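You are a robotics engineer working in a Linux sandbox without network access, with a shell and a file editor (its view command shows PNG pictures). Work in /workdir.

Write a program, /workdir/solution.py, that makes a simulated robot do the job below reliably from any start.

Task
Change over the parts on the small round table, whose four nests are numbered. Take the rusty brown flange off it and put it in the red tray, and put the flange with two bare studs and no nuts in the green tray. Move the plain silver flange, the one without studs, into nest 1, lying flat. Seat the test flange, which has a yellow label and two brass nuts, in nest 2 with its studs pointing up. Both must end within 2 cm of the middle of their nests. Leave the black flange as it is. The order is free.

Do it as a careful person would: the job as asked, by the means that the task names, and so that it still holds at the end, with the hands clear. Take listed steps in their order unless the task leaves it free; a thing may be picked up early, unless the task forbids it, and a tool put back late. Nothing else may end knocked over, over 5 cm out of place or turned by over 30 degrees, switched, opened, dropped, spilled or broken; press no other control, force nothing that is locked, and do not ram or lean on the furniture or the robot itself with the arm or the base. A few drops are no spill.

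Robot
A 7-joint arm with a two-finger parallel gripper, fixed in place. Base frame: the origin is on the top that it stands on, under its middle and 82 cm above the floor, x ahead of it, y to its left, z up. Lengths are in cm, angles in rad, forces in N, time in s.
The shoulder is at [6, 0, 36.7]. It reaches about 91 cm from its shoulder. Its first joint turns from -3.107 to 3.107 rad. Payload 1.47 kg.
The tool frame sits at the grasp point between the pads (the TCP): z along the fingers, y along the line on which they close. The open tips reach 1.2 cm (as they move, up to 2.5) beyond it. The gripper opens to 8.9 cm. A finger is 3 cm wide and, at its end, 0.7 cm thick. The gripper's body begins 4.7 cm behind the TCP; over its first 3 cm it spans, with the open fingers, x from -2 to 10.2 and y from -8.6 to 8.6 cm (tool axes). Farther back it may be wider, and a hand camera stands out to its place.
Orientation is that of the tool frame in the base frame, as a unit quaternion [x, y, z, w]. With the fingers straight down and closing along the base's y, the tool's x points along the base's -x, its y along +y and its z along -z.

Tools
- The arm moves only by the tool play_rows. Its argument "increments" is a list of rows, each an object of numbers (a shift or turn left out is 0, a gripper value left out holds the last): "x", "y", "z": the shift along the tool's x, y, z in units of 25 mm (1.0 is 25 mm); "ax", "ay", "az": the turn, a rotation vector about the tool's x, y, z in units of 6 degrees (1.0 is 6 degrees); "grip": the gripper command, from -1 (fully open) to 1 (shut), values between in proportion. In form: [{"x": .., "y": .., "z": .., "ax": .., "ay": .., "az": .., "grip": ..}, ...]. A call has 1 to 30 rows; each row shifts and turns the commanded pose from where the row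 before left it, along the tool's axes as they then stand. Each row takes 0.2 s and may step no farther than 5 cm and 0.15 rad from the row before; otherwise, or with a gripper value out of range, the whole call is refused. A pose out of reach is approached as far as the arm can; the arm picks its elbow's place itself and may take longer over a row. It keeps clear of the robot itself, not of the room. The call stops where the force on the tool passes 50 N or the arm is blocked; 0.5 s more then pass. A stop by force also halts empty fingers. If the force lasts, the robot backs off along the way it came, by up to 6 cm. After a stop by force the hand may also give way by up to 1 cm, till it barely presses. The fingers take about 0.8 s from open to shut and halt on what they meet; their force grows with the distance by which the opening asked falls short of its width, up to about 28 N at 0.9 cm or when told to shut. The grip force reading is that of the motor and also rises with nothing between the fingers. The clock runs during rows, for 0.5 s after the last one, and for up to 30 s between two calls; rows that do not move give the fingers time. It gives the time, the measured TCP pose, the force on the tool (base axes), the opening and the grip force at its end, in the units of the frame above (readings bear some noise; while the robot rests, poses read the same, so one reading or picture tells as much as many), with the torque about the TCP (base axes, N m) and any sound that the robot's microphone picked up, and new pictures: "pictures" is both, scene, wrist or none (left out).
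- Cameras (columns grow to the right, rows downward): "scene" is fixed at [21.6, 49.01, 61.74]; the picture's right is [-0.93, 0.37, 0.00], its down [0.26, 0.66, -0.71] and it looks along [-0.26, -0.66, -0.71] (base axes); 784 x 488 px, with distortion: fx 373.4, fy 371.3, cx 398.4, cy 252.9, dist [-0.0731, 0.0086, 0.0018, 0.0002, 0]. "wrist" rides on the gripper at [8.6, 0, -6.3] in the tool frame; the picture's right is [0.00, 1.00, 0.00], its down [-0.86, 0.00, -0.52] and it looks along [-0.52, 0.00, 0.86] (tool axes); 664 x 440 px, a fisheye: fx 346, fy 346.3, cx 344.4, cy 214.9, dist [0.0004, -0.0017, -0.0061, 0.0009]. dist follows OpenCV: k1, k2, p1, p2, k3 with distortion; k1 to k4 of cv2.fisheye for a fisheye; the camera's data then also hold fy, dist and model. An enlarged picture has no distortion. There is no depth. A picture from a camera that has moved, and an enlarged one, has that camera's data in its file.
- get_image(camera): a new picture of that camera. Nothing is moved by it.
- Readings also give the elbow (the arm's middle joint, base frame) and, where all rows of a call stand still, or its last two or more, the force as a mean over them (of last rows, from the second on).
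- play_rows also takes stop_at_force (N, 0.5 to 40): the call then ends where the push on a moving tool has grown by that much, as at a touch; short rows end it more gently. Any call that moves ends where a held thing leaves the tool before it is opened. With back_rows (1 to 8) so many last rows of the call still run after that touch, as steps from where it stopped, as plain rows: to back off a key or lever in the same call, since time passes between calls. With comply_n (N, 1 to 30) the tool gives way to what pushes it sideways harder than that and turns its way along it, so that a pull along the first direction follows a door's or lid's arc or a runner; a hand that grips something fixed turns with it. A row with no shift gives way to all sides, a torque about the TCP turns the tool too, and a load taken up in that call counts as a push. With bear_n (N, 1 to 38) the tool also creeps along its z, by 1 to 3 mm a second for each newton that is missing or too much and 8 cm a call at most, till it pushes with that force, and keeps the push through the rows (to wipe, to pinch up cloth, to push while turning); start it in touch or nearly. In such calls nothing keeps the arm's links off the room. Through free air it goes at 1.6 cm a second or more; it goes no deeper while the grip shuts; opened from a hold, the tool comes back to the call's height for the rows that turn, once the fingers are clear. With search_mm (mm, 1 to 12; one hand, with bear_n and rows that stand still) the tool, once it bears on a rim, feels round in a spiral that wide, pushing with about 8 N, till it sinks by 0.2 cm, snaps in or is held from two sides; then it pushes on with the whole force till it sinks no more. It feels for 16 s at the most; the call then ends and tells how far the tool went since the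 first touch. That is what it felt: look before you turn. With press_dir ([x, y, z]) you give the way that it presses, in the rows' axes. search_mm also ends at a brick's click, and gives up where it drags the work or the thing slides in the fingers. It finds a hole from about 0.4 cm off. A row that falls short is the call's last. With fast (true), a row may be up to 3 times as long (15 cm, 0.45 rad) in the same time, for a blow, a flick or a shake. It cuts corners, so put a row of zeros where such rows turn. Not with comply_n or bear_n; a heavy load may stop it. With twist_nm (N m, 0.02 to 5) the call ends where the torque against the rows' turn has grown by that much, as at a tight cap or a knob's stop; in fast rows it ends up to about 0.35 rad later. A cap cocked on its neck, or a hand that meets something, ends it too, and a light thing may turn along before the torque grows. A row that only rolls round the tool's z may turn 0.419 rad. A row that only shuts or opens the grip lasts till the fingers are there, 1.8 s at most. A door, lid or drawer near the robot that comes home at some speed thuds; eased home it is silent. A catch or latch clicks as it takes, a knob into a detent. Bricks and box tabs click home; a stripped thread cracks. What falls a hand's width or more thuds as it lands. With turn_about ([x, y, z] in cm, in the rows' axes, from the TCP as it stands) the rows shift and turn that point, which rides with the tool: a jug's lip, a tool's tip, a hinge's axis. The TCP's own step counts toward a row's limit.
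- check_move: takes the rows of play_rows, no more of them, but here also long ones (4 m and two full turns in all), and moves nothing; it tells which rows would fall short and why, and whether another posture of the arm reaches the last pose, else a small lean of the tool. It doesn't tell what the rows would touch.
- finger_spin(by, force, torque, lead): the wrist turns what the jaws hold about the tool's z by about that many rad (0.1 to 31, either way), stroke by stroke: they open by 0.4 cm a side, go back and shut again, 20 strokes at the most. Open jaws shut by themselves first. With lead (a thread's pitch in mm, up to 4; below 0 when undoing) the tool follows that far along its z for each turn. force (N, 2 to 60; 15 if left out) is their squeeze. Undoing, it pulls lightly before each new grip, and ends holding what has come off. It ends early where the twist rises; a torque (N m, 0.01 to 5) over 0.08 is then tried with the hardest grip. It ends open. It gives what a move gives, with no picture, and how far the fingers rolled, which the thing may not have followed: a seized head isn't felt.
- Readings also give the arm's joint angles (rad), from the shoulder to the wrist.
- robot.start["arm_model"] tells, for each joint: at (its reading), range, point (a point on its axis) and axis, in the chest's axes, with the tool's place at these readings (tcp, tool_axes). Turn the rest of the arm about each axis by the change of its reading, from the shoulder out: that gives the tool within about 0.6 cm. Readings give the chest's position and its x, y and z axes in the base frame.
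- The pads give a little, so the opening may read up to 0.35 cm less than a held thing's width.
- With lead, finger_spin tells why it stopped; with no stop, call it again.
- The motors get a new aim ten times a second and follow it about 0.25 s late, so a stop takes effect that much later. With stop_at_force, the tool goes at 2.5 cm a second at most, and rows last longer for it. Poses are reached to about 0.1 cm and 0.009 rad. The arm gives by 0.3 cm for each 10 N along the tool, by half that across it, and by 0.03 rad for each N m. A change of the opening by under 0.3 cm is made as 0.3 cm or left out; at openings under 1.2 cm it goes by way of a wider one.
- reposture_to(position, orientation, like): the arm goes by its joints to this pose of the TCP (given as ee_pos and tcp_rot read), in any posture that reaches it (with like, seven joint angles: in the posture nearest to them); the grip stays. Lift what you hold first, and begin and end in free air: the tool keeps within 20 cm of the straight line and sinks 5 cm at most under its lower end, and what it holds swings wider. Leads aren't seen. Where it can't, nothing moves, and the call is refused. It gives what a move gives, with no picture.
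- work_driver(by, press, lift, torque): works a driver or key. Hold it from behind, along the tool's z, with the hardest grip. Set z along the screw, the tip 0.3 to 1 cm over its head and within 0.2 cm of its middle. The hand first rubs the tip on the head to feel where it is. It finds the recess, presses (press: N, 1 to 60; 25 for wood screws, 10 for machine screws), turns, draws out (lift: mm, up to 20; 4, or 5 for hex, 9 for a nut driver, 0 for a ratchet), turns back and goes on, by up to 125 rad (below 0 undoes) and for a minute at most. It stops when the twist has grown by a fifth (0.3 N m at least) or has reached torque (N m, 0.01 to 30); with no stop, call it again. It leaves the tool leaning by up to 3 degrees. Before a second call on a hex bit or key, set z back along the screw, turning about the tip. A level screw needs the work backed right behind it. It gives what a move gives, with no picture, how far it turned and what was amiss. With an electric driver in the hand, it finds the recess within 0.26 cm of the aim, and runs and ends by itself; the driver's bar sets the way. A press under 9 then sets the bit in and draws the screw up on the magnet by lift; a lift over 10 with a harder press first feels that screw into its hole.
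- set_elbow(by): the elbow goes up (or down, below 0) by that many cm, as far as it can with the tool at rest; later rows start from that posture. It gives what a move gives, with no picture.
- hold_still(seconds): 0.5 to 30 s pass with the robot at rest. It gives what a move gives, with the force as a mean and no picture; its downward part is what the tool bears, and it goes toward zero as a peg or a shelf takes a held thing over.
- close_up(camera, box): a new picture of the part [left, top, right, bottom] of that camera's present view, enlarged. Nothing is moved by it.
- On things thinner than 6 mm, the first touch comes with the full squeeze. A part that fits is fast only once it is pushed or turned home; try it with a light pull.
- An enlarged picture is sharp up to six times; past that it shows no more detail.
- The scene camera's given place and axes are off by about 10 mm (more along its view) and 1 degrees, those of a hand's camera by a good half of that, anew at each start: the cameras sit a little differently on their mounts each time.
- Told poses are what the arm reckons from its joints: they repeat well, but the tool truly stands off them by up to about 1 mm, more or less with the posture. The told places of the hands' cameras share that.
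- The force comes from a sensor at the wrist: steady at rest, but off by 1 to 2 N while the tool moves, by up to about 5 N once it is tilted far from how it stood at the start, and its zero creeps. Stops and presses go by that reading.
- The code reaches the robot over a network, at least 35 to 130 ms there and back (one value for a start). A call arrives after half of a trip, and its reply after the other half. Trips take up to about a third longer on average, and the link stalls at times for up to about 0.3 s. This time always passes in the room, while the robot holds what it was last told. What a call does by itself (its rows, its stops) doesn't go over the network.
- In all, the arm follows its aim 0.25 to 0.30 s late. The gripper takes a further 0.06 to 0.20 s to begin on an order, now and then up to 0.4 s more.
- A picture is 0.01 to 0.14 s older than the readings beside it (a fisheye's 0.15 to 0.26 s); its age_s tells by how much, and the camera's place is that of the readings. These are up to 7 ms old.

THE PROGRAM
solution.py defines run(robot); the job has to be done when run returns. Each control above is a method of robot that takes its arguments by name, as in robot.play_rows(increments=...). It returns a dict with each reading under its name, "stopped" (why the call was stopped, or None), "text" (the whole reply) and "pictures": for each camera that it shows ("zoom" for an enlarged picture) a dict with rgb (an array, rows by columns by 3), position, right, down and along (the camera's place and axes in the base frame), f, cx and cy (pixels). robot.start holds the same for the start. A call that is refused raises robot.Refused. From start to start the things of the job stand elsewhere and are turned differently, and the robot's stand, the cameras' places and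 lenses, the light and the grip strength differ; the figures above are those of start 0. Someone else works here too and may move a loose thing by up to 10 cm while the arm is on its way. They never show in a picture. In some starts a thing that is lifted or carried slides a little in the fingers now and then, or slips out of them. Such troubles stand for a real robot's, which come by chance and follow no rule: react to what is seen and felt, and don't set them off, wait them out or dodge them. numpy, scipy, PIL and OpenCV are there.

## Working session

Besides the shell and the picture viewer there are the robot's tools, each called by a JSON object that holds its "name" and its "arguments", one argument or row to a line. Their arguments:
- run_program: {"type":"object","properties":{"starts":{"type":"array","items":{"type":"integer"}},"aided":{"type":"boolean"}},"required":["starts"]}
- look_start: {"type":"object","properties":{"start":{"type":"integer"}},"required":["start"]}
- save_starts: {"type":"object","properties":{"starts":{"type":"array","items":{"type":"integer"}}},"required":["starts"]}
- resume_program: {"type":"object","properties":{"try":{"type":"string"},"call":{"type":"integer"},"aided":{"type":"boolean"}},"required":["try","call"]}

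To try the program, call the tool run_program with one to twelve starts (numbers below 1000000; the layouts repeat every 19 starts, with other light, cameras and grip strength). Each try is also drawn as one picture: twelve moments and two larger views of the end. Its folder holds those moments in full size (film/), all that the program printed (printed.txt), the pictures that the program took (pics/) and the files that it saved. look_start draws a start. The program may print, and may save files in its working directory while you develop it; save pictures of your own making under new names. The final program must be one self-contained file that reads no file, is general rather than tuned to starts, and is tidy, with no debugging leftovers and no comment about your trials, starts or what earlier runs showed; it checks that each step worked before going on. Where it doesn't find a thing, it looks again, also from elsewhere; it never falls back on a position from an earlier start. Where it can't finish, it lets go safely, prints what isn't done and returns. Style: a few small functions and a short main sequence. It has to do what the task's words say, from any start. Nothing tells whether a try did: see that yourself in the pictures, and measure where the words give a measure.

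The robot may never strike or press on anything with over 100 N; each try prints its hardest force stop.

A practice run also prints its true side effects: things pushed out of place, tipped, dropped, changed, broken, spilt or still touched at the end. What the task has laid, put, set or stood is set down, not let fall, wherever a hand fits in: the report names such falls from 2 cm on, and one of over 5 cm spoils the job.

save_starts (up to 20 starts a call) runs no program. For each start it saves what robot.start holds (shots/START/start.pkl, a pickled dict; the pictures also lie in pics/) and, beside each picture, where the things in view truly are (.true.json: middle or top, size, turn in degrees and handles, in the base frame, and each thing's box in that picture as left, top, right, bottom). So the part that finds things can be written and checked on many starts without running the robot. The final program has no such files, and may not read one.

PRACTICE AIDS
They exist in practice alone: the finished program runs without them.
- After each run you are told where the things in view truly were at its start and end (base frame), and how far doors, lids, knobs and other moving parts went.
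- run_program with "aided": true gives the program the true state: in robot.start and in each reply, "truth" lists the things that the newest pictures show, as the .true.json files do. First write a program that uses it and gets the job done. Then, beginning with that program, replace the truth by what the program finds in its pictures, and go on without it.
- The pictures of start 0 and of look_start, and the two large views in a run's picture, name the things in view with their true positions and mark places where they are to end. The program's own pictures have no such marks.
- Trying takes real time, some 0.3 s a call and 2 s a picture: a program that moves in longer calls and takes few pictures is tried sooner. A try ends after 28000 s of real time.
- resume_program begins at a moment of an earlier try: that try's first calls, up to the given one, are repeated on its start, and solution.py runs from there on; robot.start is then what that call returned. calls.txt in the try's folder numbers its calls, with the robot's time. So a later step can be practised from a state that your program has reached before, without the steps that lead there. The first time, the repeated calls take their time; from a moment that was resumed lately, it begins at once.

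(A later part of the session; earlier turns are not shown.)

{"name": "run_program", "arguments": {
  "starts": [0,3,7,10],
  "aided": true
}}

```text
start 0: the program ran to its end; ended at 170 s after 94 calls; force stops 0; side effects: none; picture: runs/006_start0/film.png
truly, at the start (base frame, cm): rusty flange middle [30.9, -2.6, 7.4], turned -126.0 degrees; red scrap tray top [6.0, -34.2, 0.3], turned 104.0 degrees; zinc-plated flange middle [41.5, 10.3, 7.1], turned 180.0 degrees; round table nest one top [28.7, -2.5, 6.8], turned -90.0 degrees; bare studded flange middle [44.7, -11.2, 8.8], turned 116.0 degrees; green tray top [20.8, 23.4, 0.3], turned -88.0 degrees; studded test flange middle [-6.1, 31.6, 1.7], turned -90.0 degrees; round table nest two top [41.5, -15.3, 6.8], turned 0.0 degrees; blackened flange middle [54.3, -2.5, 7.1], turned 90.0 degrees; small round table middle [41.5, -2.5, 6.2], turned to -0.0 degrees (shut 0.0, open 360.0); grey tray middle [50.0, 34.0, 2.0], turned -90.0 degrees; green tray middle [20.8, 23.4, 2.0], turned -88.0 degrees
truly, at the end (base frame, cm): rusty flange middle [6.6, -36.8, 0.7], turned 104.0 degrees; red scrap tray top [6.0, -34.2, 0.3], turned 104.0 degrees; zinc-plated flange middle [28.2, -2.4, 7.3], turned 90.0 degrees; round table nest one top [28.7, -2.5, 6.8], turned -90.0 degrees; bare studded flange middle [20.9, 25.4, 2.1], turned -88.0 degrees; green tray top [20.8, 23.4, 0.3], turned -88.0 degrees; studded test flange middle [41.5, -15.3, 8.5], turned 175.0 degrees; round table nest two top [41.5, -15.3, 6.8], turned 0.0 degrees; blackened flange middle [54.3, -2.5, 7.1], turned 90.0 degrees; small round table middle [41.5, -2.5, 6.2], turned to -0.0 degrees (shut 0.0, open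 360.0); brass nut middle [46.1, -15.7, 7.8], turned 175.0 degrees; brass nut middle [36.9, -14.9, 7.8], turned 175.0 degrees; round table power switch middle [23.1, -24.8, 5.2], turned to 0.0 degrees (shut 0.0, open 90.0); round table index button middle [23.1, -30.9, 4.5], slid to -0.0 (shut 0.0, open 0.4)
truly, parts that move: small round table turns from 0 (shut) to 360 (open) degrees: -0 at the start, -0 to -0 on the way, -0 at the end; round table power switch turns from 0 (shut) to 90 (open) degrees: 0 at the start, 0 to 0 on the way, 0 at the end; round table index button slides from 0 (shut) to 4 (open) mm: -0 at the start, -0 to -0 on the way, -0 at the end; scale pan slides from 0 (shut) to 8 (open) mm: -0 at the start, -0 to -0 on the way, -0 at the end; scale power button slides from 0 (shut) to 4 (open) mm: -0 at the start, -0 to -0 on the way, -0 at the end; scale tare button slides from 0 (shut) to 4 (open) mm: -0 at the start, -0 to -0 on the way, -0 at the end
4] [  6.6 -36.6   0.3] [0]
bare grasp cost 0.11 [ 44.7 -11.2   8.7] side -48 tilt 0 d -180
  err [0.   0.   0.01] [0.037, 0.321, -0.281, 2.485, 0.251, 0.358, 0.644]
  shut 7.12 [-0.1, 0.2, 0.1] [0.01 0.09 0.02]
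  lifted [0.07 0.04 1.72] yaw 180 tilt 3 open 7.12 F [0.0, 0.2, -2.7] ff 27.8
  place cost 0.03 [20.7 25.4  1.9] side 32
  carried [0.   0.04 1.67] yaw 180 tilt 2 open 7.12 F [0.0, -0.1, -2.5] ff 26.8
  low [0.04 0.06 1.73] yaw 180 tilt 2 open 7.12 F [0.1, -0.1, -2.5] ff 27.5
   ! stopped in row 8: the force on the tool changed by as much as was asked; the commanded pose now lies on the row's line, as far along as the tool got [] [20.81, 25.36, 2.31] [1.045, 0.4, -0.04, 2.805, -0.168, -0.063, -0.429]
  set [ 0.08 -0.04  0.38]
  done [20.9 25.4  0.4] [20.7 25.4  0.3] [0]
plain grasp cost 0.22 [41.5 10.3  8.7] side -16 tilt 0 d 180
  err [ 0.02  0.   -0.03] [0.307, 0.241, -0.023, 2.606, 0.003, 0.3, 0.276]
  shut 7.12 [-0.2, 0.1, -0.3] [ 0.02  0.   -0.02]
  lifted [-0.05  0.01  1.88] yaw 180 tilt 0 open 7.12 F [0.0, 0.1, -1.9] ff 27.7
  place cost 0.21 [28.7 -2.5  8.7] side -84
  carried [-0.04 -0.06  1.86] yaw -179 tilt 0 open 7.12 F [0.0, -0.1, -2.1] ff 27.4
   ! stopped in row 4: the held thing left the tool; the commanded pose is now the measured one [] [28.75, -2.5, 10.9] [-0.108, -0.227, -0.002, 3.093, -0.009, 0.278, 1.471]
  low [-0.1   0.64  3.8 ] yaw 180 tilt 4 open 0.0 F [0.4, 0.1, 0.2] ff 10.0
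   ! stopped in row 16: the force on the tool changed by as much as was asked; the commanded pose now lies on the row's line, as far along as the tool got [] [28.78, -2.49, 9.25] [-0.11, -0.112, 0.0, 3.086, -0.01, 0.166, 1.47]
  set [0.08 0.01 0.52]
  done [28.2 -2.4  7. ] [28.7 -2.5  6.8] [3]
test grasp cost 0.63 [-6.1 31.6  1.9] side -30 tilt 0 d 171
  err [ 0.    0.04 -0.04] [1.707, 0.475, 0.089, 2.621, -0.63, 0.058, 1.0]
  shut 7.24 [0.1, -0.2, 1.5] [-0.01  0.04 -0.02]
  lifted [ 0.02 -0.06  1.92] yaw 171 tilt 0 open 7.24 F [0.0, -0.1, -2.9] ff 27.3
  place cost 0.52 [ 41.5 -15.3   8.7] side 14
  carried [0.01 0.01 1.82] yaw 171 tilt 0 open 7.24 F [0.2, 0.1, -2.8] ff 27.9
  low [-0.02  0.04  2.08] yaw 175 tilt 0 open 7.2 F [0.1, 0.0, -2.6] ff 27.4
   ! stopped in row 10: the force on the tool changed by as much as was asked; the commanded pose now lies on the row's line, as far along as the tool got [] [41.56, -15.24, 8.88] [0.086, 0.302, -0.429, 2.539, 0.363, 0.347, -0.508]
  set [0.06 0.06 0.15]
  done [ 41.5 -15.3   6.8] [ 41.5 -15.3   6.8] [0]

start 3: the program ran to its end; ended at 171 s after 95 calls; force stops 0; side effects: none; picture: runs/006_start3/film.png
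truly, at the start (base frame, cm): rusty flange middle [28.4, 19.0, 7.4], turned -18.0 degrees; red scrap tray top [7.1, -30.6, 0.3], turned -162.0 degrees; zinc-plated flange middle [38.1, 32.6, 7.1], turned 180.0 degrees; round table nest one top [28.7, 17.5, 6.8], turned -90.0 degrees; bare studded flange middle [42.0, 3.9, 8.7], turned -77.0 degrees; green tray top [23.9, 39.9, 0.3], turned -82.0 degrees; studded test flange middle [0.1, 41.2, 1.7], turned -90.0 degrees; round table nest two top [41.5, 4.7, 6.8], turned 0.0 degrees; blackened flange middle [54.3, 17.5, 7.1], turned 90.0 degrees; green tray middle [23.9, 39.9, 2.0], turned -82.0 degrees; small round table middle [41.5, 17.5, 6.2], turned to -0.0 degrees (shut 0.0, open 360.0); grey tray middle [50.0, 54.0, 2.0], turned -90.0 degrees
truly, at the end (base frame, cm): rusty flange middle [11.8, -29.0, 0.7], turned -72.0 degrees; red scrap tray top [7.1, -30.6, 0.3], turned -162.0 degrees; zinc-plated flange middle [28.6, 17.4, 7.1], turned -90.0 degrees; round table nest one top [28.7, 17.5, 6.8], turned -90.0 degrees; bare studded flange middle [23.8, 42.0, 2.1], turned 98.0 degrees; green tray top [23.9, 39.9, 0.3], turned -82.0 degrees; studded test flange middle [41.6, 4.7, 8.5], turned 180.0 degrees; round table nest two top [41.5, 4.7, 6.8], turned 0.0 degrees; blackened flange middle [54.3, 17.5, 7.1], turned 90.0 degrees; small round table middle [41.5, 17.5, 6.2], turned to -0.0 degrees (shut 0.0, open 360.0); brass nut middle [46.2, 4.7, 7.8], turned 180.0 degrees; brass nut middle [37.0, 4.7, 7.8], turned 180.0 degrees; round table power switch middle [23.1, -4.8, 5.2], turned to 0.0 degrees (shut 0.0, open 90.0); green tray middle [23.9, 39.9, 2.0], turned -82.0 degrees
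truly, parts that move: small round table turns from 0 (shut) to 360 (open) degrees: -0 at the start, -0 to -0 on the way, -0 at the end; round table power switch turns from 0 (shut) to 90 (open) degrees: 0 at the start, 0 to 0 on the way, 0 at the end; round table index button slides from 0 (shut) to 4 (open) mm: -0 at the start, -0 to -0 on the way, -0 at the end; scale pan slides from 0 (shut) to 8 (open) mm: -0 at the start, -0 to -0 on the way, -0 at the end; scale power button slides from 0 (shut) to 4 (open) mm: -0 at the start, -0 to -0 on the way, -0 at the end
 the row's line, as far along as the tool got [] [12.13, -29.58, 2.63] [0.211, -0.972, -2.155, 2.717, -2.178, 0.63, 1.07]
  set [ 0.01 -0.01  0.36]
  done [ 11.8 -29.    0.4] [ 11.9 -29.1   0.3] [0]
bare grasp cost 2.07 [42.   3.9  9.2] side -83 tilt 0 d 0
  err [0.06 0.   0.04] [0.757, 0.257, -0.572, 2.618, 0.449, 0.337, 1.119]
  shut 7.08 [0.2, -0.3, 0.0] [0.07 0.   0.05]
  lifted [0.   0.04 2.16] yaw 0 tilt 4 open 7.08 F [-0.1, 0.0, -2.6] ff 22.0
  place cost 0.05 [23.6 41.9  2.5] side 31
  carried [-0.02  0.12  2.19] yaw -0 tilt 3 open 7.08 F [0.1, 0.0, -2.5] ff 21.4
  low [-0.07  0.11  2.2 ] yaw 0 tilt 3 open 7.08 F [0.1, 0.1, -2.5] ff 21.8
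   ! stopped in row 10: the force on the tool changed by as much as was asked; the commanded pose now lies on the row's line, as far along as the tool got [] [23.66, 41.93, 2.74] [1.335, 0.6, -0.129, 2.258, 0.244, 0.291, -0.719]
  set [0.04 0.05 0.28]
  done [23.8 42.   0.4] [23.6 41.9  0.3] [0]
plain grasp cost 1.52 [38.5 32.8  8.7] side -19 tilt 0 d -154
  err [-0.03  0.06 -0.05] [1.216, 0.473, -0.396, 2.258, 0.412, 0.469, 0.037]
  shut 7.15 [0.2, 0.1, -0.4] [-0.04  0.06 -0.05]
  lifted [-0.53  0.08  1.9 ] yaw -154 tilt 1 open 7.15 F [0.2, 0.1, -2.3] ff 22.0
  place cost 1.18 [28.5 17.9  9.3] side 77
  carried [-0.56  0.04  1.96] yaw -154 tilt 1 open 7.15 F [0.1, -0.1, -2.2] ff 21.5
  low [-0.6   0.01  1.87] yaw -154 tilt 1 open 7.15 F [0.1, -0.4, -2.0] ff 22.1
   ! stopped in row 13: the force on the tool changed by as much as was asked; the commanded pose now lies on the row's line, as far along as the tool got [] [28.39, 17.93, 9.06] [1.433, 0.065, -0.702, 2.89, 0.204, 0.206, -1.491]
  set [-0.09 -0.02 -0.22]
  done [28.6 17.4  6.8] [28.7 17.5  7.4] [0]
test grasp cost 0.61 [ 0.1 41.2  1.9] side -17 tilt 0 d 171
  err [ 0.   -0.01  0.04] [1.703, 0.557, 0.007, 2.395, -0.028, 0.192, 0.328]
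  shut 7.24 [-0.1, -0.2, 0.2] [ 0.02 -0.02  0.07]
  lifted [-0.01  0.01  2.  ] yaw 171 tilt 0 open 7.24 F [0.1, -0.1, -2.9] ff 21.8
  place cost 0.52 [41.5  4.7  8.7] side -17
  carried [ 0.   -0.01  1.96] yaw 171 tilt 0 open 7.24 F [0.0, 0.0, -2.9] ff 21.6
  low [-0.04  0.04  2.02] yaw 171 tilt 0 open 7.24 F [0.1, -0.3, -2.8] ff 21.6
   ! stopped in row 10: the force on the tool changed by as much as was asked; the commanded pose now lies on the row's line, as far along as the tool got [] [41.56, 4.75, 8.82] [0.787, 0.264, -0.567, 2.63, 0.475, 0.318, -0.056]
  set [0.06 0.05 0.09]
  done [41.6  4.7  6.8] [41.5  4.7  6.8] [0]

start 7: the program ran to its end; ended at 196 s after 110 calls; force stops 0; side effects: none; picture: runs/006_start7/film.png
truly, at the start (base frame, cm): rusty flange middle [31.3, 13.2, 7.1], turned -41.0 degrees; red scrap tray top [2.5, -32.1, 0.3], turned -12.0 degrees; zinc-plated flange middle [41.5, 30.3, 7.1], turned 180.0 degrees; round table nest one top [28.7, 17.5, 6.8], turned -90.0 degrees; bare studded flange middle [44.5, 8.4, 8.7], turned -97.0 degrees; green tray top [3.4, 55.8, 0.3], turned -86.0 degrees; studded test flange middle [5.3, 25.5, 1.7], turned -90.0 degrees; round table nest two top [41.5, 4.7, 6.8], turned 0.0 degrees; blackened flange middle [54.3, 17.5, 7.1], turned 90.0 degrees; small round table middle [41.5, 17.5, 6.2], turned to 0.0 degrees (shut 0.0, open 360.0); brass nut middle [5.3, 30.1, 1.0], turned -90.0 degrees; brass nut middle [5.3, 20.9, 1.0], turned -90.0 degrees; round table power switch middle [23.1, -4.8, 5.2], turned to 0.0 degrees (shut 0.0, open 90.0); grey tray middle [50.0, 54.0, 2.0], turned -90.0 degrees
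truly, at the end (base frame, cm): rusty flange middle [0.1, -31.6, 0.7], turned -166.0 degrees; red scrap tray top [2.5, -32.1, 0.3], turned -12.0 degrees; zinc-plated flange middle [41.6, 30.4, 7.1], turned -179.0 degrees; round table nest one top [28.7, 17.5, 6.8], turned -90.0 degrees; bare studded flange middle [3.5, 53.7, 2.1], turned -89.0 degrees; green tray top [3.4, 55.8, 0.3], turned -86.0 degrees; studded test flange middle [46.5, 4.2, 8.9], turned 175.0 degrees; round table nest two top [41.5, 4.7, 6.8], turned 0.0 degrees; blackened flange middle [54.3, 17.5, 7.1], turned 90.0 degrees; small round table middle [41.5, 17.5, 6.2], turned to -0.0 degrees (shut 0.0, open 360.0); brass nut middle [41.9, 4.5, 8.2], turned 175.0 degrees; brass nut middle [51.0, 3.8, 8.1], turned 175.0 degrees; round table power switch middle [23.1, -4.8, 5.2], turned to 0.0 degrees (shut 0.0, open 90.0)
truly, parts that move: small round table turns from 0 (shut) to 360 (open) degrees: 0 at the start, 0 to 0 on the way, -0 at the end; round table power switch turns from 0 (shut) to 90 (open) degrees: 0 at the start, 0 to 0 on the way, 0 at the end; round table index button slides from 0 (shut) to 4 (open) mm: -0 at the start, -0 to -0 on the way, -0 at the end; scale pan slides from 0 (shut) to 8 (open) mm: -0 at the start, -0 to -0 on the way, -0 at the end; scale power button slides from 0 (shut) to 4 (open) mm: -0 at the start, -0 to -0 on the way, -0 at the end; scale tare button slides from 0 (shut) to 4 (open) mm: -0 at the start, -0 to -0 on the way, -0 at the end; gauge plunger slides from 0 (shut) to 70 (open) mm: 0 at the start, 0 to 0 on the way, 0 at the end
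4 -0.08  1.73] yaw 154 tilt 4 open 7.17 F [0.0, -0.2, -2.4] ff 27.2
  place cost 0.02 [ 3.2 52.9  2. ] side -25
  carried [ 0.96 -0.03  1.88] yaw 156 tilt 2 open 7.11 F [-0.1, 0.1, -2.0] ff 26.6
  low [ 0.93 -0.03  1.82] yaw 157 tilt 2 open 7.11 F [-0.1, 0.3, -2.4] ff 27.4
   ! stopped in row 8: the force on the tool changed by as much as was asked; the commanded pose now lies on the row's line, as far along as the tool got [] [3.17, 52.84, 2.38] [1.372, 0.768, 0.241, 1.943, -0.372, 0.476, 0.7]
  set [ 0.01 -0.04  0.35]
  done [ 3.5 53.7  0.4] [ 3.5 53.8  0.3] [0]
plain grasp cost 0.13 [41.5 30.3  8.7] side -40 tilt 0 d 180
  err [0.   0.06 0.07] [0.681, 0.442, 0.024, 2.251, -0.024, 0.449, 0.719]
  shut 7.08 [-0.6, -0.2, 0.1] [0.   0.05 0.08]
   ! stopped in row 5: the held thing left the tool; the commanded pose is now the measured one [] [41.48, 30.3, 12.71] [0.675, 0.335, 0.03, 2.262, -0.019, 0.541, 0.716]
  lifted [ 0.1  -0.08  5.91] yaw 179 tilt 0 open 5.43 F [-0.2, -0.4, 0.1] ff 2.2
  place cost 0.08 [28.7 17.5  8.7] side 52
  carried [12.95 12.92  9.94] yaw -91 tilt 0 open 0.0 F [-0.1, 0.2, -0.1] ff 15.3
  low [12.87 12.92  2.96] yaw -91 tilt 0 open 0.0 F [0.0, 0.0, 0.0] ff 15.3
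   ! stopped in row 7: the force on the tool changed by as much as was asked; the commanded pose now lies on the row's line, as far along as the tool got [] [28.76, 17.57, 9.26] [0.686, 0.038, -0.026, 2.892, 0.007, 0.211, -0.918]
  set [0.06 0.07 0.53]
  done [41.6 30.4  6.8] [28.7 17.5  6.8] [0]
test grasp cost 2.01 [ 5.2 25.   2.1] side -11 tilt -8 d 171
  err [ 0.01 -0.    0.02] [1.264, 0.38, 0.164, 2.813, -0.552, 0.117, 0.562]
  shut 7.25 [0.0, 0.3, 0.5] [ 0.   -0.    0.03]
  lifted [ 0.74 -0.02  2.09] yaw 171 tilt 5 open 7.25 F [0.2, -0.2, -3.5] ff 27.4
  place cost 1.01 [41.   4.8  9.5] side -17
  carried [-0.2  -0.    3.44] yaw 152 tilt 78 open 7.17 F [0.1, 0.1, -2.4] ff 26.0
   ! stopped in row 3: the force on the tool changed by as much as was asked; the commanded pose now lies on the row's line, as far along as the tool got [] [41.02, 4.82, 14.58] [0.042, 0.063, 0.079, 2.546, 0.049, 0.668, 0.237]
  low [-0.16  0.01  3.34] yaw 157 tilt 75 open 7.17 F [0.1, 0.1, -2.7] ff 26.1
   ! stopped in row 3: the force on the tool changed by as much as was asked; the commanded pose now lies on the row's line, as far along as the tool got [] [41.05, 4.82, 14.53] [0.042, 0.065, 0.079, 2.545, 0.052, 0.667, 0.234]
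  set [0.06 0.04 5.06]
  done [46.5  4.2  7.2] [41.5  4.7  7.4] [0]

start 10: the program ran to its end; ended at 182 s after 97 calls; force stops 0; side effects: none; picture: runs/006_start10/film.png
truly, at the start (base frame, cm): rusty flange middle [31.5, -2.0, 7.5], turned -52.0 degrees; red scrap tray top [4.3, -50.2, 0.3], turned 50.0 degrees; zinc-plated flange middle [44.8, 12.3, 7.1], turned -180.0 degrees; round table nest one top [28.7, -2.5, 6.8], turned -90.0 degrees; bare studded flange middle [41.2, -15.3, 8.5], turned 0.0 degrees; green tray top [25.6, 34.7, 0.3], turned -101.0 degrees; studded test flange middle [-4.6, 39.8, 1.7], turned -90.0 degrees; round table nest two top [41.5, -15.3, 6.8], turned 0.0 degrees; blackened flange middle [54.3, -2.5, 7.1], turned 90.0 degrees; small round table middle [41.5, -2.5, 6.2], turned to -0.0 degrees (shut 0.0, open 360.0); round table power switch middle [23.1, -24.8, 5.2], turned to 0.0 degrees (shut 0.0, open 90.0); round table index button middle [23.1, -30.9, 4.5], slid to -0.0 (shut 0.0, open 0.4); scale pan middle [54.2, -40.0, 4.9], slid to -0.0 (shut 0.0, open 0.8); scale power button middle [43.6, -42.2, 4.1], slid to -0.0 (shut 0.0, open 0.4); counting scale middle [50.7, -40.0, 1.8], turned -90.0 degrees; scale tare button middle [43.6, -46.8, 4.1], slid to -0.0 (shut 0.0, open 0.4)
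truly, at the end (base frame, cm): rusty flange middle [4.3, -50.2, 0.7], turned -100.0 degrees; red scrap tray top [4.3, -50.2, 0.3], turned 50.0 degrees; zinc-plated flange middle [28.8, -2.4, 7.1], turned -91.0 degrees; round table nest one top [28.7, -2.5, 6.8], turned -90.0 degrees; bare studded flange middle [26.0, 36.6, 2.1], turned 79.0 degrees; green tray top [25.6, 34.7, 0.3], turned -101.0 degrees; studded test flange middle [41.6, -15.3, 8.5], turned -180.0 degrees; round table nest two top [41.5, -15.3, 6.8], turned 0.0 degrees; blackened flange middle [54.3, -2.5, 7.1], turned 90.0 degrees; small round table middle [41.5, -2.5, 6.2], turned to 0.0 degrees (shut 0.0, open 360.0); brass nut middle [46.2, -15.3, 7.8], turned -180.0 degrees; brass nut middle [37.0, -15.3, 7.8], turned -180.0 degrees; round table power switch middle [23.1, -24.8, 5.2], turned to 0.0 degrees (shut 0.0, open 90.0); round table index button middle [23.1, -30.9, 4.5], slid to -0.0 (shut 0.0, open 0.4)
truly, parts that move: small round table turns from 0 (shut) to 360 (open) degrees: -0 at the start, -0 to -0 on the way, 0 at the end; round table power switch turns from 0 (shut) to 90 (open) degrees: 0 at the start, 0 to 0 on the way, 0 at the end; round table index button slides from 0 (shut) to 4 (open) mm: -0 at the start, -0 to -0 on the way, -0 at the end; scale pan slides from 0 (shut) to 8 (open) mm: -0 at the start, -0 to -0 on the way, -0 at the end; scale power button slides from 0 (shut) to 4 (open) mm: -0 at the start, -0 to -0 on the way, -0 at the end; scale tare button slides from 0 (shut) to 4 (open) mm: -0 at the start, -0 to -0 on the way, -0 at the end
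the row's line, as far along as the tool got [] [4.28, -50.24, 2.3] [-1.279, 0.73, -0.297, 2.046, 0.478, 0.436, -0.197]
  set [-0.02 -0.04  0.47]
  done [  4.3 -50.2   0.4] [  4.3 -50.2   0.3] [0]
bare grasp cost 1.22 [ 41.7 -15.3   8.9] side 23 tilt 8 d 0
  err [ 0.05 -0.01  0.02] [-0.447, 0.251, 0.063, 2.639, 0.269, 0.127, -0.653]
  shut 7.1 [-0.5, -0.2, 0.3] [ 0.05 -0.01  0.03]
  lifted [-0.88 -0.04  2.09] yaw 0 tilt 1 open 7.1 F [0.0, 0.5, -2.5] ff 27.0
  place cost 0.01 [26.1 37.2  2.4] side 17
  carried [-0.89 -0.    2.06] yaw -0 tilt 0 open 7.1 F [0.1, 0.3, -2.4] ff 27.0
  low [-0.85 -0.1   2.03] yaw 0 tilt 0 open 7.1 F [0.1, 0.3, -2.4] ff 26.6
   ! stopped in row 10: the force on the tool changed by as much as was asked; the commanded pose now lies on the row's line, as far along as the tool got [] [26.09, 37.18, 2.58] [0.817, 0.56, 0.129, 2.443, -0.586, 0.021, 0.124]
  set [0.01 0.01 0.16]
  done [26.  36.6  0.4] [26.  36.7  0.3] [0]
plain grasp cost 1.64 [44.4 12.5  8.7] side -44 tilt 0 d 154
  err [-0.   -0.07 -0.01] [0.098, 0.314, 0.192, 2.487, -0.178, 0.351, 0.894]
  shut 7.16 [0.3, 0.2, 0.1] [ 0.01 -0.06  0.  ]
  lifted [0.53 0.02 1.91] yaw 154 tilt 0 open 7.16 F [0.0, 0.3, -2.0] ff 26.5
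  place cost 1.16 [28.5 -2.9  9.3] side 71
  carried [ 0.5  -0.01  1.87] yaw 155 tilt 1 open 7.16 F [0.0, 0.3, -1.9] ff 26.7
  low [0.54 0.01 1.96] yaw 154 tilt 0 open 7.16 F [0.1, 0.4, -1.8] ff 26.8
   ! stopped in row 13: the force on the tool changed by as much as was asked; the commanded pose now lies on the row's line, as far along as the tool got [] [28.5, -2.89, 9.0] [0.031, -0.101, -0.213, 3.089, -0.162, 0.154, -1.133]
  set [ 0.02  0.06 -0.28]
  done [28.8 -2.4  6.8] [28.7 -2.5  7.4] [0]
test grasp cost 0.62 [-4.6 39.8  1.9] side -24 tilt 0 d 171
  err [-0.02  0.01  0.01] [1.292, 0.628, 0.415, 2.344, -0.855, 0.319, 1.051]
  shut 7.23 [-0.5, 0.8, -0.2] [0.   0.01 0.03]
  lifted [ 0.   -0.08  2.  ] yaw 171 tilt 1 open 7.23 F [0.3, 0.2, -2.9] ff 26.6
  place cost 0.52 [ 41.5 -15.3   8.7] side 14
  carried [ 0.09 -0.03  1.92] yaw 171 tilt 1 open 7.23 F [0.1, 0.2, -2.7] ff 26.8
  low [ 0.03 -0.06  1.98] yaw 171 tilt 0 open 7.23 F [0.2, 0.2, -2.7] ff 26.8
   ! stopped in row 11: the force on the tool changed by as much as was asked; the commanded pose now lies on the row's line, as far along as the tool got [] [41.59, -15.27, 8.8] [-0.298, 0.274, -0.094, 2.546, 0.084, 0.323, -0.312]
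  set [0.09 0.03 0.07]
  done [ 41.6 -15.3   6.8] [ 41.5 -15.3   6.8] [0]
```

```bash
cd /workdir && ls -la && cat vis.py
```

```text
total 120
drwxr-xr-x  7 agent agent  4096 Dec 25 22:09 .
drwxr-xr-x 22 root  root   4096 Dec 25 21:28 ..
-rw-r--r--  1 agent agent  4200 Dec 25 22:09 aided.py
-rw-r--r--  1 agent agent 18126 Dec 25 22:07 aided_full.py
-rw-r--r--  1 agent agent  1960 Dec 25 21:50 base.py
-rw-r--r--  1 agent agent   790 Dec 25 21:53 dev.py
-rw-r--r--  1 agent agent   703 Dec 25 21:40 mont.py
-rw-r--r--  1 agent agent 11658 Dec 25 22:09 mot.py
-rw-r--r--  1 agent agent   176 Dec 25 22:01 mount0.npy
drwxr-xr-x  2 agent agent  4096 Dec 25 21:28 pics
-rw-r--r--  1 agent agent   515 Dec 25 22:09 plans.py
-rw-r--r--  1 agent agent   277 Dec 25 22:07 plot.py
drwxr-xr-x  9 agent agent  4096 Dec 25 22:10 runs
drwxr-xr-x 41 agent agent  4096 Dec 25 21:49 shots
-rw-r--r--  1 agent agent 18223 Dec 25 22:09 solution.py
drwxr-xr-x  3 agent agent  4096 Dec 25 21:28 start0
-rw-r--r--  1 agent agent   521 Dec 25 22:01 tri.py
drwxr-xr-x  2 agent agent  4096 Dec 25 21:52 v
-rw-r--r--  1 agent agent  2348 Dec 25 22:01 vis.py
import cv2
import numpy as np
from scipy.optimize import least_squares
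from scipy.spatial.transform import Rotation

TABLE_Z, TABLE_RADIUS, NEST_RADIUS, TAG_RADIUS = 6.8, 19.0, 12.8, 6.6
BLOCK_AT, BLOCK_SIZE, BLOCK_HEIGHT = (3.8, 2.85), (2.8, 0.7), 0.4
THICK, BODY_R, BORE_R, END_R, STUD_X, STUD_TOP = 0.6, 3.55, 2.28, 1.3, 4.6, 3.4
FLANK = np.arcsin((BODY_R - END_R) / STUD_X)


def frame(position=(0, 0, 0), rotvec=(0, 0, 0)):
    pose = np.eye(4)
    pose[:3, :3], pose[:3, 3] = Rotation.from_rotvec(rotvec).as_matrix(), position
    return pose

def flat(x, y, z, yaw):
    return frame((x, y, z), (0, 0, yaw))

def apply(pose, points):
    return np.asarray(points) @ np.swapaxes(pose[..., :3, :3], -1, -2) + pose[..., None, :3, 3]

class View:
    def __init__(self, picture, mount=np.eye(4)):
        self.data, self.rgb = picture, picture["rgb"]
        self.told = np.eye(4)
        self.told[:3] = np.transpose([picture[k] for k in ("right", "down", "along", "position")])
        self.pose = self.told @ mount

    def project(self, points, pose=None):
        pose, c = self.pose if pose is None else pose, self.data
        x, y, z = np.moveaxis((points - pose[:3, 3]) @ pose[:3, :3], -1, 0)
        r = np.hypot(x, y) + 1e-9
        angle, k = np.arctan2(r, z), c.get("dist", np.zeros(5))
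        if c.get("model") == "fisheye":
            scale = angle * np.polyval([*k[3::-1], 1], np.minimum(angle, 1.2) ** 2) / r
            a, b = x * scale, y * scale
        else:
            scale = np.tan(np.minimum(angle, 1.1)) / r
            a, b = x * scale, y * scale
            r2 = a * a + b * b
            gain = np.polyval([k[4], k[1], k[0], 1], r2)
            a, b = (a * gain + 2 * k[2] * a * b + k[3] * (r2 + 2 * a * a),
                    b * gain + 2 * k[3] * a * b + k[2] * (r2 + 2 * b * b))
        return np.stack([c["cx"] + c["f"] * a, c["cy"] + c.get("fy", c["f"]) * b], -1)

    def sample(self, image, points):
        pixels = self.project(points).astype(np.float32)
        return cv2.remap(image, pixels, None, cv2.INTER_LINEAR)

    def plan(self, image, pose, half, step):
        return self.sample(image, apply(pose, grid(half, step)))

def grid(half, step):
    ticks = np.arange(-round(half / step), round(half / step) + 1) * step
    x, y = np.meshgrid(ticks, ticks)
    return np.stack([x, y, 0 * x], -1)
```

```bash
cd /workdir && cat mot.py
```

```text
SHOULDER = np.array([6.0, 0.0, 36.7])
UPPER_ARM, FOREARM, WRIST_OFFSET, TOOL_LENGTH = 29.77, 35.12, 7.6, 24.7
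DOWN = frame(rotvec=(np.pi, 0, 0))
CAMERA = np.array([8.6, 0, -6.3])
TIP, PAD = 1.88, 1.5
HAND = np.array([[-1.5, 1.5, 3.55, 4.85, TIP], [-1.5, 1.5, -4.85, -3.55, TIP], [-1.5, 1.5, -5.4, 5.4, 1.1],
                 [-2, 2, -6.8, 6.8, -2.1], [-2.6, 2.6, -8.5, 8.5, -3.8], [0, 10.8, -1.9, 1.9, -5.0],
                 [-4, 4, -6.5, 6.5, -7.7], [-6.7, 0, -1.9, 1.9, -7.6], [-5, 5, -6.5, 6.5, -13]])
TRAYS = {"red": (30.0, 22.0, 9.0), "green": (26.0, 19.0, 4.0)}
TRAY_FLOOR = 0.3
inv = np.linalg.inv


def wrap(angle):
    return (angle + np.pi) % (2 * np.pi) - np.pi

def heading(pose):
    return np.arctan2(pose[..., 1, 0], pose[..., 0, 0])

def bearing(pose):
    return np.arctan2(pose[..., 1, 3] - SHOULDER[1], pose[..., 0, 3] - SHOULDER[0])

def raised(pose, height):
    return frame((0, 0, height)) @ pose

def nest(table, number):
    return table @ flat(0, 0, 0, (number - 1) * np.pi / 2) @ flat(NEST_RADIUS, 0, 0, np.pi / 2)

def blocks(table):
    return [nest(table, n) @ flat(i * BLOCK_AT[0], j * BLOCK_AT[1], 0, -i * j * FLANK)
            for n in (1, 2, 3, 4) for i in (-1, 1) for j in (-1, 1)]

def circle(radius, z=0.0, centre=(0, 0), step=0.3, span=(0, 2 * np.pi)):
    a = np.linspace(*span, int(radius * (span[1] - span[0]) / step) + 2)[1:]
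    return np.stack([centre[0] + radius * np.cos(a), centre[1] + radius * np.sin(a), 0 * a + z], -1)

def slab(length, width, z, step):
    x, y = np.meshgrid(*[np.linspace(-s / 2, s / 2, int(s / step) + 2) for s in (length, width)])
    return np.stack([x, y, 0 * x + z], -1).reshape(-1, 3)

def rim(length, width, z, step):
    p = slab(length, width, z, step)
    return p[(abs(p[:, 0]) == length / 2) | (abs(p[:, 1]) == width / 2)]

def outline(z):
    a = np.linspace(0, 2 * np.pi, 24, endpoint=False)
    pts = np.concatenate([circle(BODY_R), circle(END_R, centre=(STUD_X, 0)), circle(END_R, centre=(-STUD_X, 0))])
    hull = cv2.convexHull(pts[:, :2].astype("f4"))[:, 0]
    hull = np.vstack([hull, hull[:1]])
    s = np.r_[0, np.cumsum(np.linalg.norm(np.diff(hull, axis=0), axis=1))]
    t = np.arange(0, s[-1], 0.3)
    return np.stack([np.interp(t, s, hull[:, 0]), np.interp(t, s, hull[:, 1]), 0 * t + z], -1)

def reachable(poses):
    back = SHOULDER - poses[..., :3, 3] + TOOL_LENGTH * poses[..., :3, 2]
    axial = (back * poses[..., :3, 2]).sum(-1)
    lateral = np.sqrt((back ** 2).sum(-1) - axial ** 2)
    span = np.hypot(axial, lateral - WRIST_OFFSET)
    return (span < UPPER_ARM + FOREARM - 0.6) & (abs(wrap(heading(poses) - bearing(poses))) < 2.4)

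def clearance(poses, points, boxes=HAND):
    near = np.linalg.norm(points[:, :2] - poses[:, :2, 3].mean(0), axis=1) < 22 + np.ptp(poses[:, :2, 3], axis=0).max() / 2
    x, y, z = np.moveaxis(apply(inv(poses).astype("f4"), points[near].astype("f4")), -1, 0)
    gaps = [np.maximum.reduce([x0 - x, x - x1, y0 - y, y - y1, 3 * (z - z1)]).min(-1, initial=9)
            for x0, x1, y0, y1, z1 in boxes.astype("f4")]
    return np.min(gaps, 0)

def pose_cost(poses, points):
    cost = np.full(len(poses), np.inf)
    ok = reachable(poses)
    if ok.any():
        gap = clearance(poses[ok], points)
        cost[ok] = 10 * np.maximum(0.6 - gap, 0) ** 2 + 5 * (gap < 0.1) + 0.1 * wrap(heading(poses[ok]) - bearing(poses[ok])) ** 2
    return cost


class Arm:
    def __init__(self, robot):
        self.robot, self.state, self.mount = robot, robot.start, np.eye(4)

    @property
    def pose(self):
        return frame(self.state["ee_pos"], Rotation.from_quat(self.state["tcp_rot"]).as_rotvec())

    def follow(self, poses, **options):
        rows = []
        for a, b in zip([self.pose, *poses], [*poses, poses[-1], poses[-1]]):
            step = inv(a) @ b
            turn = Rotation.from_matrix(step[:3, :3]).as_rotvec(degrees=True) / 6
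            rows.append(dict(zip(("x", "y", "z", "ax", "ay", "az"), map(float, [*step[:3, 3] / 2.5, *turn]))))
        rows.append({"x": 0.0})
        for i in range(0, len(rows), 30):
            self.state = self.robot.play_rows(increments=rows[i:i + 30], **options)
            if self.state["stopped"] or "out of reach" in self.state["text"]:
                print("   !", self.state["stopped"], [l for l in self.state["text"].split("\n") if "reach" in l], self.state["ee_pos"], self.state["joint angles"])
                return False
        return True

    def move(self, goal, step=4.0, **options):
        return self.follow(line(self.pose, goal, step), **options)

    def travel(self, goal, height):
        start = self.pose
        ends = [raised(p, max(height - p[2, 3], 0)) for p in (start, goal)]
        return self.follow(line(start, ends[0], 4) + arc(*ends) + line(ends[1], goal, 4))

    def grip(self, opening):
        self.state = self.robot.play_rows(increments=[{"grip": float(np.clip(1 - opening / 4.45, -1, 1))}])
        return self.state["opening"]

    def unwind(self, goal):
        r = np.linalg.norm(goal[:2, 3] - SHOULDER[:2]) - WRIST_OFFSET
        h = goal[2, 3] + TOOL_LENGTH - SHOULDER[2]
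        span = np.hypot(r, h)
        lift = np.arctan2(r, h) - np.arccos((UPPER_ARM ** 2 + span ** 2 - FOREARM ** 2) / (2 * UPPER_ARM * span)) - 0.177
        bend = np.arccos((UPPER_ARM ** 2 + FOREARM ** 2 - span ** 2) / (2 * UPPER_ARM * FOREARM)) - 0.4
        like = [bearing(goal), lift, 0, np.pi - bend, 0, bend - lift, wrap(bearing(goal) - heading(goal))]
        self.state = self.robot.reposture_to(position=goal[:3, 3].tolist(), like=list(map(float, like)),
                                             orientation=Rotation.from_matrix(goal[:3, :3]).as_quat().tolist())

    def look(self, camera="wrist"):
        reply = self.robot.get_image(camera=camera)
        self.truth = reply.get("truth")
        return View(reply["pictures"][camera], self.mount if camera == "wrist" else np.eye(4))


def line(start, goal, step):
    turn = Rotation.from_matrix(start[:3, :3].T @ goal[:3, :3]).as_rotvec()
    shift = goal[:3, 3] - start[:3, 3]
    n = int(max(np.linalg.norm(shift) / step, np.linalg.norm(turn) / 0.13)) + 1
    return [frame(shift * k / n) @ start @ frame(rotvec=turn * k / n) for k in range(1, n + 1)]

def arc(start, goal):
    def polar(pose):
        local = flat(0, 0, 0, -bearing(pose)) @ frame(-SHOULDER) @ pose @ DOWN
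        return np.r_[bearing(pose), local[:3, 3], Rotation.from_matrix(local[:3, :3]).as_rotvec()]
    a, b = polar(start), polar(goal)
    swing = abs(b[0] - a[0])
    n = int(max((swing * max(a[1], b[1]) + np.linalg.norm((b - a)[1:4])) / 4.5,
                (swing + np.linalg.norm((b - a)[4:])) / 0.14)) + 1
    return [flat(*SHOULDER, q[0]) @ frame(q[1:4], q[4:]) @ DOWN for q in np.linspace(a, b, n + 1)[1:]]

def viewpoint(target, distance, side=0.0):
    spot = frame(target)
    for tilt in np.radians(np.arange(0, 70, 5)):
        pose = (flat(*target, bearing(spot)) @ frame(rotvec=(0, -tilt, 0)) @ flat(0, 0, 0, side) @ DOWN
                @ frame(distance * np.array([0.42, 0, -0.91]) - CAMERA))
        if reachable(pose):
            return pose

def grasps(flange, floor):
    options = []
    for turn, tilt, shift, rise in itertools.product(np.radians([0, -9, 9, -18, 18, -26, 26]),
                                               np.radians([0, -8, 8, -16, 16, 22, 28, 34, 40, 46]),
                                               (0, -0.5, 0.5, -1.0, 1.0), (0.05, BLOCK_HEIGHT + 0.08)):
        if tilt and shift:
            continue
        edge = min(PAD, 0.1 / np.sin(abs(tilt))) if tilt else PAD
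        corner = frame((np.sign(tilt) * (PAD - edge) + shift, 0, -TIP))
        sides = apply(flange, [[s * -BODY_R * np.sin(turn), s * BODY_R * np.cos(turn), THICK] for s in (-1, 1)])
        z = floor + rise + edge * np.sin(abs(tilt))
        overlap = min(sides[:, 2].min() - z, THICK)
        for flip in (0, np.pi):
            pose = flat(*sides.mean(0)[:2], z, heading(flange) + turn + flip) @ frame(rotvec=(0, -tilt, 0)) @ DOWN @ corner
            cost = abs(turn) * 0.5 + 3 * abs(tilt) + 0.3 * shift ** 2 + 0.5 * (tilt != 0) + 30 * max(0.45 - overlap, 0) ** 2
            if overlap > 0.08:
                options.append((pose, cost))
    return map(np.array, zip(*options))


class Scene:
    def __init__(self):
        self.table, self.trays, self.flanges = None, {}, {}

    def obstacles(self, floor, without=None):
        plug = np.array([[15.3, 0, 6.9], [16.3, 0, 7.9], [17.5, 0, 8.4], [18.8, 0, 8.5], [20, 0, 8.3], [21.3, 0, 7.7], [22.5, 0, 6.6], [23.2, 0, 5]])
        sensor = np.vstack([slab(8.6, 2.4, 2.9, 0.8) + [18.4, 0, 0], *[plug + [0, s, 0] for s in (-0.4, 0.4)], circle(0.7, 6.9, (15.3, 0))])
        parts = [slab(27, 33.5, 10, 1.5) + [0, 4.25, 0], circle(7, 20, SHOULDER, 1.5), circle(4, 60, (-9.5, 17), 1.5),
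                 apply(self.table, np.vstack([circle(r, step=1) for r in (TABLE_RADIUS, 16, 13, 10, 7)])),
                 apply(self.table, np.vstack([circle(r, 0.3) for r in (3, 2.2)])),
                 apply(self.table @ flat(0, 0, 0, 0.75 * np.pi), sensor),
                 *[apply(block, slab(*BLOCK_SIZE, BLOCK_HEIGHT, 0.3)) for block in blocks(self.table)]]
        for colour, tray in self.trays.items():
            length, width, height = TRAYS[colour]
            parts += [apply(tray, rim(length - 0.6, width - 0.6, height, 0.8))]
        for kind, flange in self.flanges.items():
            if kind != without:
                parts += [apply(flange, outline(THICK))]
                if kind in ("bare", "test"):
                    parts += [apply(flange, circle(0.5, STUD_TOP, (x, 0))) for x in (-STUD_X, STUD_X)]
        points = np.vstack(parts)
        return points[points[:, 2] > floor + 0.1]

    def floor_at(self, position):
        if np.linalg.norm(position[:2] - self.table[:2, 3]) < TABLE_RADIUS and position[2] > 4:
            return TABLE_Z
        for colour, tray in self.trays.items():
            if (abs(apply(inv(tray), [position])[0, :2]) < np.array(TRAYS[colour][:2]) / 2).all():
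                return TRAY_FLOOR
        return 0.0

    def places(self, goal, kind):
        if goal not in TRAYS:
            return np.array([nest(self.table, goal) @ flat(0, 0, z, a) for a in (0, np.pi) for z in (0, 0.55)]), np.array([0, 1.0, 0, 1.0])
        length, width, _ = TRAYS[goal]
        spots = np.array([self.trays[goal] @ flat(x, y, TRAY_FLOOR, a) for x in np.linspace(-1, 1, 9) * (length / 2 - 5)
                          for y in np.linspace(-1, 1, 5) * (width / 2 - 5) for a in np.arange(12) * np.pi / 6])
        gap = clearance(spots @ DOWN, self.obstacles(TRAY_FLOOR, kind), np.array([[-5.9, 5.9, -3.55, 3.55, 1]]))
        return spots[gap > 0.5], 0.1 * np.maximum(4 - gap[gap > 0.5], 0) ** 2

    def placing(self, kind, goal, hold, cache=None):
        spots, cost = cache or self.places(goal, kind)
        poses = spots @ inv(hold)
        cost = cost + pose_cost(poses, self.obstacles(spots[0, 2, 3], kind))
        return poses[cost.argmin()], cost.min()

    def picking(self, kind, goal):
        flange = self.flanges[kind]
        floor = self.floor_at(flange[:3, 3])
        poses, cost = grasps(flange, floor)
        cost = cost + pose_cost(poses, self.obstacles(floor, kind))
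        level = flat(*flange[:3, 3], heading(flange))
        best, cache = (None, np.inf), self.places(goal, kind)
        for i in np.argsort(cost)[:60]:
            if cost[i] >= best[1]:
                break
            total = cost[i] + self.placing(kind, goal, inv(poses[i]) @ level, cache)[1]
            if total < best[1]:
                best = poses[i], total
        return best
```

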